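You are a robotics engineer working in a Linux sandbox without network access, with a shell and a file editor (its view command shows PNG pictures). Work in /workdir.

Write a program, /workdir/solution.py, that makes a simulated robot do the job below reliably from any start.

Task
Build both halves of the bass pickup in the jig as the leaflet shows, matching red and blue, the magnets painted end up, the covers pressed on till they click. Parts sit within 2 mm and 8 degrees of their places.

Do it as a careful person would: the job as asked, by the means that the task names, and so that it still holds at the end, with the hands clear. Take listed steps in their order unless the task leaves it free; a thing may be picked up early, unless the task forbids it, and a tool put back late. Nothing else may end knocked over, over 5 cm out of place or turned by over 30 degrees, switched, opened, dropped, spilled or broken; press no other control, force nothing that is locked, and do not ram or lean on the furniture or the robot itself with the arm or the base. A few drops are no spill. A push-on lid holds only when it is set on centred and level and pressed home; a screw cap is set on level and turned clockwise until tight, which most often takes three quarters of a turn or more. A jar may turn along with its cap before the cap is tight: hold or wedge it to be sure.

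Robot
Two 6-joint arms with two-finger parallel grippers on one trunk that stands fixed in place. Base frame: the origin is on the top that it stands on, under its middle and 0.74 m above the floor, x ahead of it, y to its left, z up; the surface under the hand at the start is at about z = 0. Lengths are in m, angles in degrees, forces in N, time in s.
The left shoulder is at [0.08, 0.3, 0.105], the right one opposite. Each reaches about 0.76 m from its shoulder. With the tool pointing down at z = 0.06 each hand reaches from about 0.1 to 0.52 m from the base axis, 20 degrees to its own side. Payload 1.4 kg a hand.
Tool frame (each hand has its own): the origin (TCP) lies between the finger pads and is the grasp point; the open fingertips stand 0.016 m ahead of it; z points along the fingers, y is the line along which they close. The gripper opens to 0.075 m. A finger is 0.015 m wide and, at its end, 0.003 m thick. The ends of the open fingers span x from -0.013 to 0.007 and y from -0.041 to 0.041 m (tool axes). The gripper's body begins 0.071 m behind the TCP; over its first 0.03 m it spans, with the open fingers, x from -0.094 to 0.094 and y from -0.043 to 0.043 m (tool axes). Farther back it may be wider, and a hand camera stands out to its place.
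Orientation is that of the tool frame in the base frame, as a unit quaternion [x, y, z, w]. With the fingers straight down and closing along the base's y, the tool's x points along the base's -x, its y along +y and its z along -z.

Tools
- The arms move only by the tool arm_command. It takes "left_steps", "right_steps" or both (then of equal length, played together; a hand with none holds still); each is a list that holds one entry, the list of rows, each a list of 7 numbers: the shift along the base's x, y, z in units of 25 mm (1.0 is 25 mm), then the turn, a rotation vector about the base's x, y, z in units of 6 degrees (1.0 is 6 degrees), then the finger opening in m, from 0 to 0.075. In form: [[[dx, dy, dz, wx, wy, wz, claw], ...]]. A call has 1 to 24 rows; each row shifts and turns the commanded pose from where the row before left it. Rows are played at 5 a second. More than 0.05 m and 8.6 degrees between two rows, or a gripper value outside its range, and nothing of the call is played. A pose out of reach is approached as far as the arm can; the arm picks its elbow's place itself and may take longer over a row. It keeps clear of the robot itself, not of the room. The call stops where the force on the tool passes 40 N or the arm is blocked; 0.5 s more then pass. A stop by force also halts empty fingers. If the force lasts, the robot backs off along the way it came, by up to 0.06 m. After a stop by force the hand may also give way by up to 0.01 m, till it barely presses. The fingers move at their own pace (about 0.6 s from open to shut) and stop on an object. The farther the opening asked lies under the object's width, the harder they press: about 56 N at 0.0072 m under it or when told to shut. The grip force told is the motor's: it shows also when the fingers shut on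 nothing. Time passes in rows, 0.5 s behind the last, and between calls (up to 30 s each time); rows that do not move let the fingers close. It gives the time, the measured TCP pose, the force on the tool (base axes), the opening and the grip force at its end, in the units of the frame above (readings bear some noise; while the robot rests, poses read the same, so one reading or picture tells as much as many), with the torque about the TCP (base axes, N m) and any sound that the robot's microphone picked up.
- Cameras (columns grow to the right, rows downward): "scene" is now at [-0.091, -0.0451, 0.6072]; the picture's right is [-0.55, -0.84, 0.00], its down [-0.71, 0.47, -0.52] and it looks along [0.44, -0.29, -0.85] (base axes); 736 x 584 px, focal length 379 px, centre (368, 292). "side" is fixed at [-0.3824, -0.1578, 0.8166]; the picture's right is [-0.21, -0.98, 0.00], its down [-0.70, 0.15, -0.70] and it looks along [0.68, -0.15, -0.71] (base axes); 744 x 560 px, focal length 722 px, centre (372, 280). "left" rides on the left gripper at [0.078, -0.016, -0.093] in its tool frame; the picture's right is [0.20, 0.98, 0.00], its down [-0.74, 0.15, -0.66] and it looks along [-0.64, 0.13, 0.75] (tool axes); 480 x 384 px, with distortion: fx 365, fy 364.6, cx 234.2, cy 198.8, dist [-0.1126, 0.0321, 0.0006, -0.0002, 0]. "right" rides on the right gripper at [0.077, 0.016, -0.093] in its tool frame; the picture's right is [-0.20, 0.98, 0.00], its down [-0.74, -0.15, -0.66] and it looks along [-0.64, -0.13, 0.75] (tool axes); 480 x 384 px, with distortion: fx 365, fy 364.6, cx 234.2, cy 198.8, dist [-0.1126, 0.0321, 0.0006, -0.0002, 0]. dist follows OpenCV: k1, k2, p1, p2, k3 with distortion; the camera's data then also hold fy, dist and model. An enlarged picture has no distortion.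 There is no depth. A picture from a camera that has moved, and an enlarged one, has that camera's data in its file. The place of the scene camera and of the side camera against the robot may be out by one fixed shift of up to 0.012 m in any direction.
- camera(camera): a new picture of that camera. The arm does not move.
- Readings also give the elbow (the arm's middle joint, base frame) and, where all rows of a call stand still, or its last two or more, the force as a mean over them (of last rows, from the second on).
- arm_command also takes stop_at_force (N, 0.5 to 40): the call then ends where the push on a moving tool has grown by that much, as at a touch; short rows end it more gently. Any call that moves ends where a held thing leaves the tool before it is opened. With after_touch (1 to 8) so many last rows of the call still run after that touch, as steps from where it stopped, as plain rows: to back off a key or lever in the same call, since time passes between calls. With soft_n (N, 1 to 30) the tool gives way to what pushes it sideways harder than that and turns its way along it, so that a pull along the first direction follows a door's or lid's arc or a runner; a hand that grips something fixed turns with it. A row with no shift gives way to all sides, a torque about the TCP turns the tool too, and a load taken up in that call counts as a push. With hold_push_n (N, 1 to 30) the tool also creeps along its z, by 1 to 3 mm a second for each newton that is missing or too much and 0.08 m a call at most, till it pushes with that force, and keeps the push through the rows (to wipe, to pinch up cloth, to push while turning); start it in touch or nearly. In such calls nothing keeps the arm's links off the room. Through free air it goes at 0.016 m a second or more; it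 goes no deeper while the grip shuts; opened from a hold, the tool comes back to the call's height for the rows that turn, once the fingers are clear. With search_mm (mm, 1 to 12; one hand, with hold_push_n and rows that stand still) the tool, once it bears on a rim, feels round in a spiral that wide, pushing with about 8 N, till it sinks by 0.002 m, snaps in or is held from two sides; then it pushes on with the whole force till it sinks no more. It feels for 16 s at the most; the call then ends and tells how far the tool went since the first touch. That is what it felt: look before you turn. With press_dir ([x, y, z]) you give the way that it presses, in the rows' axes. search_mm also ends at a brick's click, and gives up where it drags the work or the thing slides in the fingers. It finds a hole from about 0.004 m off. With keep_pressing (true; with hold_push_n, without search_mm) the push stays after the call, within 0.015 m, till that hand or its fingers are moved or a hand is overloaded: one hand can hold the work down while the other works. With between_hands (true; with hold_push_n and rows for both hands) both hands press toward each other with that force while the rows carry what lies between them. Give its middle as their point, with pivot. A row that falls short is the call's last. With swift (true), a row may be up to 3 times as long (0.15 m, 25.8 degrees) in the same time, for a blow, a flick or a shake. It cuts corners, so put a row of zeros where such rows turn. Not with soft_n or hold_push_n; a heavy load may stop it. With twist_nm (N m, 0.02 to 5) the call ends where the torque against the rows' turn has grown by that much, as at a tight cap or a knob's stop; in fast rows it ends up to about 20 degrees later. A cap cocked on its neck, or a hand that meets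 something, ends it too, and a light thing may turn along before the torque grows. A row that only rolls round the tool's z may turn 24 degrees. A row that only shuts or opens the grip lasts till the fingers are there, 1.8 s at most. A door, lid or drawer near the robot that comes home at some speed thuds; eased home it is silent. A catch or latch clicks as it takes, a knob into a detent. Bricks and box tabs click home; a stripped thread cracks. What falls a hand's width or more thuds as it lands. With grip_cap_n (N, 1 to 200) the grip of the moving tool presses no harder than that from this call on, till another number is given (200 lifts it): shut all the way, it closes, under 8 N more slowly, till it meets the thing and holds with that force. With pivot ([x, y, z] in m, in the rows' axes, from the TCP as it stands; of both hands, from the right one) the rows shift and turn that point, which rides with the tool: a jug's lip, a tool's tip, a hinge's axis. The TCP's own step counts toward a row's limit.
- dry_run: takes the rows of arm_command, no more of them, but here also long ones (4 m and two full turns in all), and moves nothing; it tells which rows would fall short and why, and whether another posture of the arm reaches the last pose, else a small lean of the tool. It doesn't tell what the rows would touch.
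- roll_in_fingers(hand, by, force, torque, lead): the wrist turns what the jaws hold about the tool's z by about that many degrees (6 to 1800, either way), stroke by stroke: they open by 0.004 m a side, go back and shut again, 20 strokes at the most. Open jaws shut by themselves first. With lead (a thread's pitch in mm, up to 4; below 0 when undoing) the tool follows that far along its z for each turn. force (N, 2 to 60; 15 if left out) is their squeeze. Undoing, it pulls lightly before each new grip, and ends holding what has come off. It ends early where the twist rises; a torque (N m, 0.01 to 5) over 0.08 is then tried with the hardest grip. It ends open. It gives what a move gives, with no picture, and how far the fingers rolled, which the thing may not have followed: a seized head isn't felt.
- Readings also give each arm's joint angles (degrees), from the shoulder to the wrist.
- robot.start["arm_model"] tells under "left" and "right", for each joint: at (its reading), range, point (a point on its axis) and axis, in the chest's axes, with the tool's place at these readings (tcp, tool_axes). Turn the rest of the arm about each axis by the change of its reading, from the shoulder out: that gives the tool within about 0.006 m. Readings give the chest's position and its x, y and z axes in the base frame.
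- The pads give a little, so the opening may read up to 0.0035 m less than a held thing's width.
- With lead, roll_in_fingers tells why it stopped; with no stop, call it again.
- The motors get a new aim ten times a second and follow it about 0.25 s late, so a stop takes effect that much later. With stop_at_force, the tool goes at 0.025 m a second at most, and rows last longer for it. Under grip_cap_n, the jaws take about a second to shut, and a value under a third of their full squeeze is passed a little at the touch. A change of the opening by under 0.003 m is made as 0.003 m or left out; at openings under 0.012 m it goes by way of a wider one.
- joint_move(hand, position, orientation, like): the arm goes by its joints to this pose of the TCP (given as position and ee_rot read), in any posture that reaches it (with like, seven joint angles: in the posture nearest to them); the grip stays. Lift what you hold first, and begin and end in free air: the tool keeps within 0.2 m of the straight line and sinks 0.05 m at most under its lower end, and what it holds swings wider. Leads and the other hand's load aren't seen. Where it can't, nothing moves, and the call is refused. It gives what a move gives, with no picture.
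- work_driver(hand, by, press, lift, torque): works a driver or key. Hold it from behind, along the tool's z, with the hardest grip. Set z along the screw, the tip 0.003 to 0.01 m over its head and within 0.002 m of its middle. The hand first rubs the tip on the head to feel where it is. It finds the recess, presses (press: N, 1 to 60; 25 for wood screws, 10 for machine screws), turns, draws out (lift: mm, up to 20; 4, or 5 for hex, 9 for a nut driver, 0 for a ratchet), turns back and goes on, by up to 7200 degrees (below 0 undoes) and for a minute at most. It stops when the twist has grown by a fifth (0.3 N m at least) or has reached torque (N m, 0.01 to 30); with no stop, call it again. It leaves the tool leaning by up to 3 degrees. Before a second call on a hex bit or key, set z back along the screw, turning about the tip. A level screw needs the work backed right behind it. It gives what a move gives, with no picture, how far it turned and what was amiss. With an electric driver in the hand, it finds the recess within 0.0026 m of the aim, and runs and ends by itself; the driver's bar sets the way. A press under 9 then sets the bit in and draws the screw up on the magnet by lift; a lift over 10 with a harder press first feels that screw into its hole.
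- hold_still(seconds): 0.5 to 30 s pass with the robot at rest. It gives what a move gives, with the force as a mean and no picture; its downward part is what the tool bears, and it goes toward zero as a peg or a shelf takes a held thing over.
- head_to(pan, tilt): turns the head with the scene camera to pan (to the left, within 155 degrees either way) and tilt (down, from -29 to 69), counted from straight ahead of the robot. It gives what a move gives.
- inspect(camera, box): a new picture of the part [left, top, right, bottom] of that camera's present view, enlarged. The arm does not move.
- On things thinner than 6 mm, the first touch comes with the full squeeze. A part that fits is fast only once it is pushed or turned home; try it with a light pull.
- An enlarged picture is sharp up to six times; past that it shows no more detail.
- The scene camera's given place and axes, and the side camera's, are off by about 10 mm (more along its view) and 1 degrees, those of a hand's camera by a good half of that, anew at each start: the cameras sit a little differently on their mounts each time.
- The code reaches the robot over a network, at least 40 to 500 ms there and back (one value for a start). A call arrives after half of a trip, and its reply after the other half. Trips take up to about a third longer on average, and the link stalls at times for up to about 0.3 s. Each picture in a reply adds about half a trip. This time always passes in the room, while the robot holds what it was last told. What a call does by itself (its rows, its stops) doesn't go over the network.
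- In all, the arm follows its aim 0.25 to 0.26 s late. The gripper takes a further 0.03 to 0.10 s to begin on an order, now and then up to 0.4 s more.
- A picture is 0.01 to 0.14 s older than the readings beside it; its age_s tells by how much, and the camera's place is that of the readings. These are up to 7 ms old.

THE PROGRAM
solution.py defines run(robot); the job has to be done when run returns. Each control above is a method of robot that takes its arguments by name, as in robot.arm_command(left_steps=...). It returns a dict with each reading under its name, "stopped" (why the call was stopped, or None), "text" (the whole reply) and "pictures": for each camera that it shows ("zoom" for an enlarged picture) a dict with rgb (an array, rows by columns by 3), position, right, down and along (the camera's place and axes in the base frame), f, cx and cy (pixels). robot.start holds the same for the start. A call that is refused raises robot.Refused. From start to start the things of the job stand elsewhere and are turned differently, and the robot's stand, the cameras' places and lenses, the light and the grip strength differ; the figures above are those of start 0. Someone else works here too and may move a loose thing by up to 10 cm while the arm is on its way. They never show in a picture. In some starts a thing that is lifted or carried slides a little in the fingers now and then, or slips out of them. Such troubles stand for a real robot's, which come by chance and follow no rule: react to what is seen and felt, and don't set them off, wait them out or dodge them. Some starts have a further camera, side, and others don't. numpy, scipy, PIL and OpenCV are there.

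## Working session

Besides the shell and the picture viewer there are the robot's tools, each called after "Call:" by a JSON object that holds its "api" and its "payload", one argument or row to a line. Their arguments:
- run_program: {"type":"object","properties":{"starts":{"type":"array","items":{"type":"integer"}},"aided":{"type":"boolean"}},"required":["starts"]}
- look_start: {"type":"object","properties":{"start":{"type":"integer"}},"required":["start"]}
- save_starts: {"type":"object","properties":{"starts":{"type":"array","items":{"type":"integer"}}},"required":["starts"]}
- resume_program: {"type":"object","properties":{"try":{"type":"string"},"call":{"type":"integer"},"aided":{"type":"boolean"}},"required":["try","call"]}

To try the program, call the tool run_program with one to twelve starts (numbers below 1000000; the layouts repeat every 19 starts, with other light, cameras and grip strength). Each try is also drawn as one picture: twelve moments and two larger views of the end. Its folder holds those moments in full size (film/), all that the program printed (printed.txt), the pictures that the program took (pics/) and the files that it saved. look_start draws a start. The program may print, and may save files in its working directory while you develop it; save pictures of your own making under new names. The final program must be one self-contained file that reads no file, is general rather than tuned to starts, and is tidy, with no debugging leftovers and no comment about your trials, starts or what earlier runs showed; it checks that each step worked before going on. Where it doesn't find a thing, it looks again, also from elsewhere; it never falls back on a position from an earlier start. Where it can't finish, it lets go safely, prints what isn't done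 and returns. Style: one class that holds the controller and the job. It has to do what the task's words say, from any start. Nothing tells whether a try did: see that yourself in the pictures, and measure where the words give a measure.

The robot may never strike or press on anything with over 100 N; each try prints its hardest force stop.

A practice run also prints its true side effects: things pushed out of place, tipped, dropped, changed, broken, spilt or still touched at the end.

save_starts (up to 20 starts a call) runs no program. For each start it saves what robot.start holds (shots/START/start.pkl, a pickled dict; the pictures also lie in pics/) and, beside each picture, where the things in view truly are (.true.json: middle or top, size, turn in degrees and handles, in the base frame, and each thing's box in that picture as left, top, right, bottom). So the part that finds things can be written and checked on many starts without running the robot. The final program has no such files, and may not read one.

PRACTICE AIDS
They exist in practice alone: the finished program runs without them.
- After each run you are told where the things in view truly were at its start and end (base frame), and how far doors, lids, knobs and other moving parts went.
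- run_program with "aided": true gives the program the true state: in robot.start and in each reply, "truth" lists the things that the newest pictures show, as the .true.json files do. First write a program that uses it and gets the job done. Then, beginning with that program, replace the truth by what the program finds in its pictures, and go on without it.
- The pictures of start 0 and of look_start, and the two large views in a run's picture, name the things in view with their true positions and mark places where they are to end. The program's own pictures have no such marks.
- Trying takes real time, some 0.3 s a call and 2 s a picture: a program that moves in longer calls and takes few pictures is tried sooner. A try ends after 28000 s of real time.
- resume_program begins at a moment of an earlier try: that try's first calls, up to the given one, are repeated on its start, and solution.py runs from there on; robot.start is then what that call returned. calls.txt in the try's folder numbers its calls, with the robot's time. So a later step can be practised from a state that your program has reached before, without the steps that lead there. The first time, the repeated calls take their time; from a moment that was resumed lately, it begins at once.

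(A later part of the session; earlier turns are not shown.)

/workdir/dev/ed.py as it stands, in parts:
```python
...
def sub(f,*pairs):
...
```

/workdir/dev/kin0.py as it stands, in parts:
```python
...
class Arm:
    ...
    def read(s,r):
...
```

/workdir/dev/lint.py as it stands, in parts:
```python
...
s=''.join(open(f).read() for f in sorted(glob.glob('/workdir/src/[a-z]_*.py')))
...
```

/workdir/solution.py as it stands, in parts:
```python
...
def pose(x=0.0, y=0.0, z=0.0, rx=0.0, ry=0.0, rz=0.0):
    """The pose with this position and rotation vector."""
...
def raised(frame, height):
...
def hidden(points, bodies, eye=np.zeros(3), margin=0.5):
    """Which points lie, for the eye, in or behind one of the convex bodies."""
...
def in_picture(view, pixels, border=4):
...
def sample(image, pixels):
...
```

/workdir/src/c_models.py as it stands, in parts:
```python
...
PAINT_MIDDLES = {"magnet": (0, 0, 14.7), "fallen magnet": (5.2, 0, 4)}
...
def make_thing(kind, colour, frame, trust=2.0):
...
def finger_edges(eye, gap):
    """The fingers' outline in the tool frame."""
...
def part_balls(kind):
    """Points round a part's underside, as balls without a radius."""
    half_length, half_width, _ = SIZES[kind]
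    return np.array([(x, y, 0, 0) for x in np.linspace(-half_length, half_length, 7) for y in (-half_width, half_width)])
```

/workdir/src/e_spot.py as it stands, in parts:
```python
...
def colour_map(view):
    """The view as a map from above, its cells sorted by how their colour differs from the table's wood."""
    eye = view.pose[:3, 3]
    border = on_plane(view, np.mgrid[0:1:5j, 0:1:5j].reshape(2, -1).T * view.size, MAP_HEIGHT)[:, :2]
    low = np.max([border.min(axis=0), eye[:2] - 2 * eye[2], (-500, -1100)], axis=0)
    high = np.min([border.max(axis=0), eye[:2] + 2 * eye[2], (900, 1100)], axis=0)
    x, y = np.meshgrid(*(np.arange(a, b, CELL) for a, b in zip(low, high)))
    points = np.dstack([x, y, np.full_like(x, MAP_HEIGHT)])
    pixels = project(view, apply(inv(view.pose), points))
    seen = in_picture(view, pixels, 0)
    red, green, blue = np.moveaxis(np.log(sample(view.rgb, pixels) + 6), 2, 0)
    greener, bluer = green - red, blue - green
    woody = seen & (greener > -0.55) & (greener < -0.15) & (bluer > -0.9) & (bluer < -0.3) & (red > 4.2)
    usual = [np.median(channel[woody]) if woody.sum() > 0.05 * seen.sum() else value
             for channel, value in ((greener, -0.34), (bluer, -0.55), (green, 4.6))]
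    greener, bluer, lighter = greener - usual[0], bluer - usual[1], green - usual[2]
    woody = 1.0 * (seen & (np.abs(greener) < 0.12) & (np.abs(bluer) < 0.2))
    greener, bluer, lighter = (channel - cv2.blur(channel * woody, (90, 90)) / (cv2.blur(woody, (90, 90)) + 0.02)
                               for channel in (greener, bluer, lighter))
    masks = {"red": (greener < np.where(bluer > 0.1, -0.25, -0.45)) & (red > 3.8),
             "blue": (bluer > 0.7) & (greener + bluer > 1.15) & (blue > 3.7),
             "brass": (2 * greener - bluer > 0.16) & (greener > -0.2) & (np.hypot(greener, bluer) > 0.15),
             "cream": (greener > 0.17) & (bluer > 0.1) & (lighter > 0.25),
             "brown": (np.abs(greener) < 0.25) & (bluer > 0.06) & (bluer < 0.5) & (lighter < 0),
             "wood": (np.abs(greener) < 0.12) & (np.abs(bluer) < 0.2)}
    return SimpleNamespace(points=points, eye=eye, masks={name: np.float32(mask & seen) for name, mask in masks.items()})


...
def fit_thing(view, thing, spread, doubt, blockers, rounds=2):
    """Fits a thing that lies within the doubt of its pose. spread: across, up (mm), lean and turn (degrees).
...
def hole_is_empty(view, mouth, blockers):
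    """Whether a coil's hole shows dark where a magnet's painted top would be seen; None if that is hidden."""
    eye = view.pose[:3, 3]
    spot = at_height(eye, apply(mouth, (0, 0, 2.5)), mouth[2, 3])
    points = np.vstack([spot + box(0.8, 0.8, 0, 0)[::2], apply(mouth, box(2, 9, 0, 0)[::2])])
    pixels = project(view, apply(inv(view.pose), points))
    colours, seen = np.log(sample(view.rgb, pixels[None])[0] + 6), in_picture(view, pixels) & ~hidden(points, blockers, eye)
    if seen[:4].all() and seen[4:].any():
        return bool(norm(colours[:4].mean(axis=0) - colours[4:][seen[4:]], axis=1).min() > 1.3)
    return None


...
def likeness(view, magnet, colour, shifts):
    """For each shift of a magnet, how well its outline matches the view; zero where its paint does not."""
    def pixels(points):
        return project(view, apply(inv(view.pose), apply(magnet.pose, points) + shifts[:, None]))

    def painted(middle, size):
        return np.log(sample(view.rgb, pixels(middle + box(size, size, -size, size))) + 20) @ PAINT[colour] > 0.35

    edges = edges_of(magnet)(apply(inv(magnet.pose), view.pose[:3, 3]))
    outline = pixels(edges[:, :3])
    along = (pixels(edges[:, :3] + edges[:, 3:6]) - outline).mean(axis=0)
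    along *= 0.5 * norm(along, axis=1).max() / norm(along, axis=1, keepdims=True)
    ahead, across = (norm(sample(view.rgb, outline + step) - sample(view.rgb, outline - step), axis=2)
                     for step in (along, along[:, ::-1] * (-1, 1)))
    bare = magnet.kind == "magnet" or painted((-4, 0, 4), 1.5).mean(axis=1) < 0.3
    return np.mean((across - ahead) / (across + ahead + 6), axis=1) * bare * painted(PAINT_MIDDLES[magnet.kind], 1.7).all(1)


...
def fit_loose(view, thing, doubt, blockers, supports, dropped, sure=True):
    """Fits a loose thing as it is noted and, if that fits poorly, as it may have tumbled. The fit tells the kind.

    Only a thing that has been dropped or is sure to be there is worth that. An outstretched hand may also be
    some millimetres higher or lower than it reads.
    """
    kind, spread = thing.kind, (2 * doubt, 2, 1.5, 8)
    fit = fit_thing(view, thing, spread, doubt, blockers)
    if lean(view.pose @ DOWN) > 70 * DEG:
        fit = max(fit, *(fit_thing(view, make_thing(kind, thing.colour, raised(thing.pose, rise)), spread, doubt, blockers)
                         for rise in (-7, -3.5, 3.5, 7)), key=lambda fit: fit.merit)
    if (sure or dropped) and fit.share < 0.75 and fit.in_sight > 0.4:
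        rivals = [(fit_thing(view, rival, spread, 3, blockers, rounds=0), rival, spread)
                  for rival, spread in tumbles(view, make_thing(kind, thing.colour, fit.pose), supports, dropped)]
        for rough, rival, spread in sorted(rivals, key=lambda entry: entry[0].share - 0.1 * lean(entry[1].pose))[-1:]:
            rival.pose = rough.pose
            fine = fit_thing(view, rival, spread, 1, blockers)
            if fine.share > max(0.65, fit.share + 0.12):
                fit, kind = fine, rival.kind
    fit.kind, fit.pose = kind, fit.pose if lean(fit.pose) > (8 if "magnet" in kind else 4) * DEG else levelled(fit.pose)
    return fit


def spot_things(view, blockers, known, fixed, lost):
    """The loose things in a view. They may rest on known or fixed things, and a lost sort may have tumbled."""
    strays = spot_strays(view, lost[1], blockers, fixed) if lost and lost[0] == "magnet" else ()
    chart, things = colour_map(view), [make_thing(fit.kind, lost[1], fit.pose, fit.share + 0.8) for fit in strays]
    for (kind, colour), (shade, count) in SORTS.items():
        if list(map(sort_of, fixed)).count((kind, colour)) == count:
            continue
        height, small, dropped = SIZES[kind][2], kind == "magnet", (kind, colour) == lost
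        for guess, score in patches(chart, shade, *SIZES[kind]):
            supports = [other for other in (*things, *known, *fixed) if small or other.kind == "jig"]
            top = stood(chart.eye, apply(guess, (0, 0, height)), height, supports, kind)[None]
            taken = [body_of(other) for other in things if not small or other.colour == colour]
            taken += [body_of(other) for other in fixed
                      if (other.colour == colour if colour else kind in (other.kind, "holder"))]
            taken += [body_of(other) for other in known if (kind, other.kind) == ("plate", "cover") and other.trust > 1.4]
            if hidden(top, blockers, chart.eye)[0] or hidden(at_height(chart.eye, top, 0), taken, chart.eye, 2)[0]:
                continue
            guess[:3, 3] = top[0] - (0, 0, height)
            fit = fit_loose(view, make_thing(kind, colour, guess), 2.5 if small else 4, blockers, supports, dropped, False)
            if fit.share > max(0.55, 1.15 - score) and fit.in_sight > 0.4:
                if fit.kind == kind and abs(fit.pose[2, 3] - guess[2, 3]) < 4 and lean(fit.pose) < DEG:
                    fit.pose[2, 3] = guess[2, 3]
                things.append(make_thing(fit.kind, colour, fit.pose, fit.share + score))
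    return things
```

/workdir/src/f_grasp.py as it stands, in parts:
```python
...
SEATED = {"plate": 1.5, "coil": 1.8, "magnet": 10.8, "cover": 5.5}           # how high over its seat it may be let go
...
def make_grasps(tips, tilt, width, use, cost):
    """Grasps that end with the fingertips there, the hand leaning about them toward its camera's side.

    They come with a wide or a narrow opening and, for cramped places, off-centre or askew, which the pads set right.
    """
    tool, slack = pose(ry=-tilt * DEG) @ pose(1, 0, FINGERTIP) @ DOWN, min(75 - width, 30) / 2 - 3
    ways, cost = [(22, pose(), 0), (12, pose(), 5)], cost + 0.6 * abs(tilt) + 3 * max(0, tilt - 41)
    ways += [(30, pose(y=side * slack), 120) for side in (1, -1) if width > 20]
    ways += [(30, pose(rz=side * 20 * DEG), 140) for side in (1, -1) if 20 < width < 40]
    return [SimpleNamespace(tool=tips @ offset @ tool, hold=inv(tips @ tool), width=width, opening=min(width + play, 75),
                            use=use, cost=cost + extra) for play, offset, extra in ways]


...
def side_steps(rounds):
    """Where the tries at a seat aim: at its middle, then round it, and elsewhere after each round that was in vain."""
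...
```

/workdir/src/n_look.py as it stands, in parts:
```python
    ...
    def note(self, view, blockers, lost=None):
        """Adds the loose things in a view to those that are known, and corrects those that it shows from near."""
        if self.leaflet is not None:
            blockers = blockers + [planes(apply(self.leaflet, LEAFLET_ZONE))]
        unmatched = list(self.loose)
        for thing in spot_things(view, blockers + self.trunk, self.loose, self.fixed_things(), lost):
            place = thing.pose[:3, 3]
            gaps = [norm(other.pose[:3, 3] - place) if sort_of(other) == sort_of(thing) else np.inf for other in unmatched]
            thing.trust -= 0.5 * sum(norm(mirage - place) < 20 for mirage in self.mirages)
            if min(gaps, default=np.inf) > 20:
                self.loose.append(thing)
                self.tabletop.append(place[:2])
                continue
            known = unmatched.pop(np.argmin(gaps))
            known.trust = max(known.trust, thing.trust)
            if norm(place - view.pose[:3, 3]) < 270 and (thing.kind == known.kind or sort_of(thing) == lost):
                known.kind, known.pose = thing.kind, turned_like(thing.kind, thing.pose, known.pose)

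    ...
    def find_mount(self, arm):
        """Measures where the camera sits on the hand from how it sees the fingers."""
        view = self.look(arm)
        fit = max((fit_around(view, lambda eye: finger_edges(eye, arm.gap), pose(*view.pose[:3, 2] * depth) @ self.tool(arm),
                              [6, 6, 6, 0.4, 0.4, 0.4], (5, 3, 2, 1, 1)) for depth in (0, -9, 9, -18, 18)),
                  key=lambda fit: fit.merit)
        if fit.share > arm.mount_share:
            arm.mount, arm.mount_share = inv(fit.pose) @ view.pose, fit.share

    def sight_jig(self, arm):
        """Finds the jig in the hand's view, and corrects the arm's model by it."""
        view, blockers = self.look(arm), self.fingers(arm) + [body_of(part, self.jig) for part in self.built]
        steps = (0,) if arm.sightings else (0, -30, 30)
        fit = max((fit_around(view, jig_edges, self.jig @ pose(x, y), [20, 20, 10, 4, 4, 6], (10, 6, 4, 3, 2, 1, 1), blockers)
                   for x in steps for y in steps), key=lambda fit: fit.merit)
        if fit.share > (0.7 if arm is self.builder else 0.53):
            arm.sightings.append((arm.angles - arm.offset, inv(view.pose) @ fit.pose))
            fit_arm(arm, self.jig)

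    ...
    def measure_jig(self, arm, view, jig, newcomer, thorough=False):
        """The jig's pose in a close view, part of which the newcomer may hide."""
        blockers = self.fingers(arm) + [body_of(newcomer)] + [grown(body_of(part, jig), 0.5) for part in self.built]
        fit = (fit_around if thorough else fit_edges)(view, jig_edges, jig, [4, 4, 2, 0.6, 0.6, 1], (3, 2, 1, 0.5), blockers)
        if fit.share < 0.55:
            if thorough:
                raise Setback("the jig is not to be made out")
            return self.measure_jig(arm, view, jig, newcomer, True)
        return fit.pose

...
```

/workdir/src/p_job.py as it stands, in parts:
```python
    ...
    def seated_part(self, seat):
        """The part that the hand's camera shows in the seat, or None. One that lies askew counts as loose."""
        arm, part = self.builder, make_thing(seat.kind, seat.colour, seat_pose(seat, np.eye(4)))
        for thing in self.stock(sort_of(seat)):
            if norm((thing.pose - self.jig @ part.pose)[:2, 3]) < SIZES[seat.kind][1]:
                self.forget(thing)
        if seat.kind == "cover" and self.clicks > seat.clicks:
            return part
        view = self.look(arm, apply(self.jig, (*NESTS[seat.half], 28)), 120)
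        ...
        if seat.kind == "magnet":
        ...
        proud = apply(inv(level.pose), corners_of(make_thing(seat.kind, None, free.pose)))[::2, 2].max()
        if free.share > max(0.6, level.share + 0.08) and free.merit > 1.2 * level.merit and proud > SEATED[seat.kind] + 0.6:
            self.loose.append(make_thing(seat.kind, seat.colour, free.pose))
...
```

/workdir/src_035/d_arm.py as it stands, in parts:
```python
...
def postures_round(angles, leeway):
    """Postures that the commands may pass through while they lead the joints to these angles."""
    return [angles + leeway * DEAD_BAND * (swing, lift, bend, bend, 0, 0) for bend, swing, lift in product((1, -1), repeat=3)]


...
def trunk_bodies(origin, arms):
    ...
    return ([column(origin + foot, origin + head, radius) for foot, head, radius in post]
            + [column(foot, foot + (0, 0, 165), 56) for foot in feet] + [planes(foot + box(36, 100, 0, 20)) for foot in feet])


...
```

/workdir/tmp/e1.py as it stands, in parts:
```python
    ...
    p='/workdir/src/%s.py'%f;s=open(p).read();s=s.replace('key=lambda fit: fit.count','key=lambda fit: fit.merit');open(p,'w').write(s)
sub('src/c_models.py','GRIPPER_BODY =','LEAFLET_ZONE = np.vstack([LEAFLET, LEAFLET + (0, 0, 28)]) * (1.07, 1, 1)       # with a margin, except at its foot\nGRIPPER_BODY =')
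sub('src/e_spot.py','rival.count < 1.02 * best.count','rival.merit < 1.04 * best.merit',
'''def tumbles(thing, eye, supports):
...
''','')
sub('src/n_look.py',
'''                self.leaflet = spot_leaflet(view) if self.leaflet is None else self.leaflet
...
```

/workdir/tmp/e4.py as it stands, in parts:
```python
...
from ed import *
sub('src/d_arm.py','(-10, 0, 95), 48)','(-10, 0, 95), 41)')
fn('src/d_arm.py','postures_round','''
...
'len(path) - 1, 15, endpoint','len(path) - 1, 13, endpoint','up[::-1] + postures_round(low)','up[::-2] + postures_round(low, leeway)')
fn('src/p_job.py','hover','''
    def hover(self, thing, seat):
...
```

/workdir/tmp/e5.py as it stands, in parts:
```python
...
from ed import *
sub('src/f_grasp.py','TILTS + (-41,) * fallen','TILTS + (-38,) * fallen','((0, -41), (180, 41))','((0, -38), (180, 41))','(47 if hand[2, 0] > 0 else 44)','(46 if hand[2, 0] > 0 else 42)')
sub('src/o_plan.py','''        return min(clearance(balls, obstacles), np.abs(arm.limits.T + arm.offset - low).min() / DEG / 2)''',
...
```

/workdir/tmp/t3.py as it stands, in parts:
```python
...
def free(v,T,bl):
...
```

```bash
cd /workdir && cat src/[a-z]_*.py > tmp/before.py && cat > tmp/e.py <<'EOF'
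exec(open('dev/ed.py').read())
sub('src/c_models.py', "half_length, 7) for y in (-half_width, half_width)])", "half_length, 7)\n                     for y in (-half_width, half_width)])")
sub('src/d_arm.py', "bend, 0, 0) for bend, swing, lift in", "bend, 0, 0)\n            for bend, swing, lift in",
    "56) for foot in feet] + [planes", "56) for foot in feet]\n            + [planes")
sub('src/e_spot.py', "eye=eye, masks={name", "eye=eye,\n                           masks={name",
    "    colours, seen = np.log(sample(view.rgb, pixels[None])[0] + 6), in_picture(view, pixels) & ~hidden(points, blockers, eye)",
    "    colours = np.log(sample(view.rgb, pixels[None])[0] + 6)\n    seen = in_picture(view, pixels) & ~hidden(points, blockers, eye)",
    "    return np.mean((across - ahead) / (across + ahead + 6), axis=1) * bare * painted(PAINT_MIDDLES[magnet.kind], 1.7).all(1)",
    "    return (np.mean((across - ahead) / (across + ahead + 6), axis=1)\n            * bare * painted(PAINT_MIDDLES[magnet.kind], 1.7).all(1))",
    "        fit = max(fit, *(fit_thing(view, make_thing(kind, thing.colour, raised(thing.pose, rise)), spread, doubt, blockers)\n                         for rise in (-7, -3.5, 3.5, 7)), key=lambda fit: fit.merit)",
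    "        guesses = [make_thing(kind, thing.colour, raised(thing.pose, rise)) for rise in (-7, -3.5, 3.5, 7)]\n        fit = max(fit, *(fit_thing(view, guess, spread, doubt, blockers) for guess in guesses),\n                  key=lambda fit: fit.merit)",
    "for other in known if (kind, other.kind) ==", "for other in known\n                      if (kind, other.kind) ==",
    "2.5 if small else 4, blockers, supports, dropped, False)", "2.5 if small else 4,\n                            blockers, supports, dropped, False)")
sub('src/f_grasp.py', "width=width, opening=min(width + play, 75),\n                            use=use, cost=cost + extra) for play, offset, extra in ways]",
    "width=width,\n                            opening=min(width + play, 75), use=use, cost=cost + extra) for play, offset, extra in ways]")
sub('src/n_look.py', "else np.inf for other in unmatched]", "else np.inf\n                    for other in unmatched]",
    "finger_edges(eye, arm.gap), pose(*view.pose[:3, 2] * depth)", "finger_edges(eye, arm.gap),\n                              pose(*view.pose[:3, 2] * depth)",
    "[20, 20, 10, 4, 4, 6], (10, 6, 4, 3, 2, 1, 1), blockers)", "[20, 20, 10, 4, 4, 6],\n                              (10, 6, 4, 3, 2, 1, 1), blockers)",
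    "(view, jig_edges, jig, [4, 4, 2, 0.6, 0.6, 1], (3, 2, 1, 0.5), blockers)", "(\n            view, jig_edges, jig, [4, 4, 2, 0.6, 0.6, 1], (3, 2, 1, 0.5), blockers)")
sub('src/p_job.py', "        if free.share > max(0.6, level.share + 0.08) and free.merit > 1.2 * level.merit and proud > SEATED[seat.kind] + 0.6:",
    "        if (free.share > max(0.6, level.share + 0.08) and free.merit > 1.2 * level.merit\n                and proud > SEATED[seat.kind] + 0.6):")
EOF
python3 tmp/e.py && python3 dev/lint.py && cat src/[a-z]_*.py > solution.py && python3 -c "
import solution as s
for r in range(4): print([tuple(round(float(v),2) for v in p) for p in s.side_steps(r)])
" && diff tmp/before.py solution.py | head -100; sed -n 240,275p src/e_spot.py
```

```text
unused local leaflet_edges eye
unused local measure goal
1882 lines; longest 120 ; over 125: 0
[(0.0, 0.0), (0.0, 0.0), (0.9, 0.0), (-0.9, 0.0), (0.0, 0.7), (-0.0, -0.7)]
[(0.0, 0.0), (1.04, 0.55), (-1.04, -0.55), (-0.71, 0.81), (0.71, -0.81)]
[(0.0, 0.0), (0.2, 0.39), (-0.2, -0.39), (-0.5, 0.15), (0.5, -0.15)]
[(0.0, 0.0), (-0.2, 0.68), (0.2, -0.68), (-0.88, -0.16), (0.88, 0.16)]
417c417,418
<     return np.array([(x, y, 0, 0) for x in np.linspace(-half_length, half_length, 7) for y in (-half_width, half_width)])
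---
>     return np.array([(x, y, 0, 0) for x in np.linspace(-half_length, half_length, 7)
>                      for y in (-half_width, half_width)])
539c540,541
<     return [angles + leeway * DEAD_BAND * (swing, lift, bend, bend, 0, 0) for bend, swing, lift in product((1, -1), repeat=3)]
---
>     return [angles + leeway * DEAD_BAND * (swing, lift, bend, bend, 0, 0)
>             for bend, swing, lift in product((1, -1), repeat=3)]
618c620,621
<             + [column(foot, foot + (0, 0, 165), 56) for foot in feet] + [planes(foot + box(36, 100, 0, 20)) for foot in feet])
---
>             + [column(foot, foot + (0, 0, 165), 56) for foot in feet]
>             + [planes(foot + box(36, 100, 0, 20)) for foot in feet])
661c664,665
<     return SimpleNamespace(points=points, eye=eye, masks={name: np.float32(mask & seen) for name, mask in masks.items()})
---
>     return SimpleNamespace(points=points, eye=eye,
>                            masks={name: np.float32(mask & seen) for name, mask in masks.items()})
742c746,747
<     colours, seen = np.log(sample(view.rgb, pixels[None])[0] + 6), in_picture(view, pixels) & ~hidden(points, blockers, eye)
---
>     colours = np.log(sample(view.rgb, pixels[None])[0] + 6)
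>     seen = in_picture(view, pixels) & ~hidden(points, blockers, eye)
804c809,810
<     return np.mean((across - ahead) / (across + ahead + 6), axis=1) * bare * painted(PAINT_MIDDLES[magnet.kind], 1.7).all(1)
---
>     return (np.mean((across - ahead) / (across + ahead + 6), axis=1)
>             * bare * painted(PAINT_MIDDLES[magnet.kind], 1.7).all(1))
878,879c884,886
<         fit = max(fit, *(fit_thing(view, make_thing(kind, thing.colour, raised(thing.pose, rise)), spread, doubt, blockers)
<                          for rise in (-7, -3.5, 3.5, 7)), key=lambda fit: fit.merit)
---
>         guesses = [make_thing(kind, thing.colour, raised(thing.pose, rise)) for rise in (-7, -3.5, 3.5, 7)]
>         fit = max(fit, *(fit_thing(view, guess, spread, doubt, blockers) for guess in guesses),
>                   key=lambda fit: fit.merit)
906c913,914
<             taken += [body_of(other) for other in known if (kind, other.kind) == ("plate", "cover") and other.trust > 1.4]
---
>             taken += [body_of(other) for other in known
>                       if (kind, other.kind) == ("plate", "cover") and other.trust > 1.4]
910c918,919
<             fit = fit_loose(view, make_thing(kind, colour, guess), 2.5 if small else 4, blockers, supports, dropped, False)
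---
>             fit = fit_loose(view, make_thing(kind, colour, guess), 2.5 if small else 4,
>                             blockers, supports, dropped, False)
940,941c949,950
<     return [SimpleNamespace(tool=tips @ offset @ tool, hold=inv(tips @ tool), width=width, opening=min(width + play, 75),
<                             use=use, cost=cost + extra) for play, offset, extra in ways]
---
>     return [SimpleNamespace(tool=tips @ offset @ tool, hold=inv(tips @ tool), width=width,
>                             opening=min(width + play, 75), use=use, cost=cost + extra) for play, offset, extra in ways]
1268c1277,1278
<             gaps = [norm(other.pose[:3, 3] - place) if sort_of(other) == sort_of(thing) else np.inf for other in unmatched]
---
>             gaps = [norm(other.pose[:3, 3] - place) if sort_of(other) == sort_of(thing) else np.inf
>                     for other in unmatched]
1318c1328,1329
<         fit = max((fit_around(view, lambda eye: finger_edges(eye, arm.gap), pose(*view.pose[:3, 2] * depth) @ self.tool(arm),
---
>         fit = max((fit_around(view, lambda eye: finger_edges(eye, arm.gap),
>                               pose(*view.pose[:3, 2] * depth) @ self.tool(arm),
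1328c1339,1340
<         fit = max((fit_around(view, jig_edges, self.jig @ pose(x, y), [20, 20, 10, 4, 4, 6], (10, 6, 4, 3, 2, 1, 1), blockers)
---
>         fit = max((fit_around(view, jig_edges, self.jig @ pose(x, y), [20, 20, 10, 4, 4, 6],
>                               (10, 6, 4, 3, 2, 1, 1), blockers)
1379c1391,1392
<         fit = (fit_around if thorough else fit_edges)(view, jig_edges, jig, [4, 4, 2, 0.6, 0.6, 1], (3, 2, 1, 0.5), blockers)
---
>         fit = (fit_around if thorough else fit_edges)(
>             view, jig_edges, jig, [4, 4, 2, 0.6, 0.6, 1], (3, 2, 1, 0.5), blockers)
1730c1743,1744
<         if free.share > max(0.6, level.share + 0.08) and free.merit > 1.2 * level.merit and proud > SEATED[seat.kind] + 0.6:
---
>         if (free.share > max(0.6, level.share + 0.08) and free.merit > 1.2 * level.merit
>                 and proud > SEATED[seat.kind] + 0.6):
        if ground.kind == "coil":
            fit = fit_thing(view, ground, (6, 1.5, 0.5, 1), 4, blockers)
            if fit.share < 0.6:
                continue
            frame = fit.pose
        seated = [grown(body_of(thing, frame @ inv(ground.pose)), 0.5) for thing in things if thing.kind == "magnet"]
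        fits.append(fit_stray(view, make_thing(ground.kind, colour, frame), blockers + seated))
    return [fit for fit in fits if fit.share > 0.62]


def fit_loose(view, thing, doubt, blockers, supports, dropped, sure=True):
    """Fits a loose thing as it is noted and, if that fits poorly, as it may have tumbled. The fit tells the kind.

    Only a thing that has been dropped or is sure to be there is worth that. An outstretched hand may also be
    some millimetres higher or lower than it reads.
    """
    kind, spread = thing.kind, (2 * doubt, 2, 1.5, 8)
    fit = fit_thing(view, thing, spread, doubt, blockers)
    if lean(view.pose @ DOWN) > 70 * DEG:
        guesses = [make_thing(kind, thing.colour, raised(thing.pose, rise)) for rise in (-7, -3.5, 3.5, 7)]
        fit = max(fit, *(fit_thing(view, guess, spread, doubt, blockers) for guess in guesses),
                  key=lambda fit: fit.merit)
    if (sure or dropped) and fit.share < 0.75 and fit.in_sight > 0.4:
        rivals = [(fit_thing(view, rival, spread, 3, blockers, rounds=0), rival, spread)
                  for rival, spread in tumbles(view, make_thing(kind, thing.colour, fit.pose), supports, dropped)]
        for rough, rival, spread in sorted(rivals, key=lambda entry: entry[0].share - 0.1 * lean(entry[1].pose))[-1:]:
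            rival.pose = rough.pose
            fine = fit_thing(view, rival, spread, 1, blockers)
            if fine.share > max(0.65, fit.share + 0.12):
                fit, kind = fine, rival.kind
    fit.kind, fit.pose = kind, fit.pose if lean(fit.pose) > (8 if "magnet" in kind else 4) * DEG else levelled(fit.pose)
    return fit


def spot_things(view, blockers, known, fixed, lost):
    """The loose things in a view. They may rest on known or fixed things, and a lost sort may have tumbled."""
```

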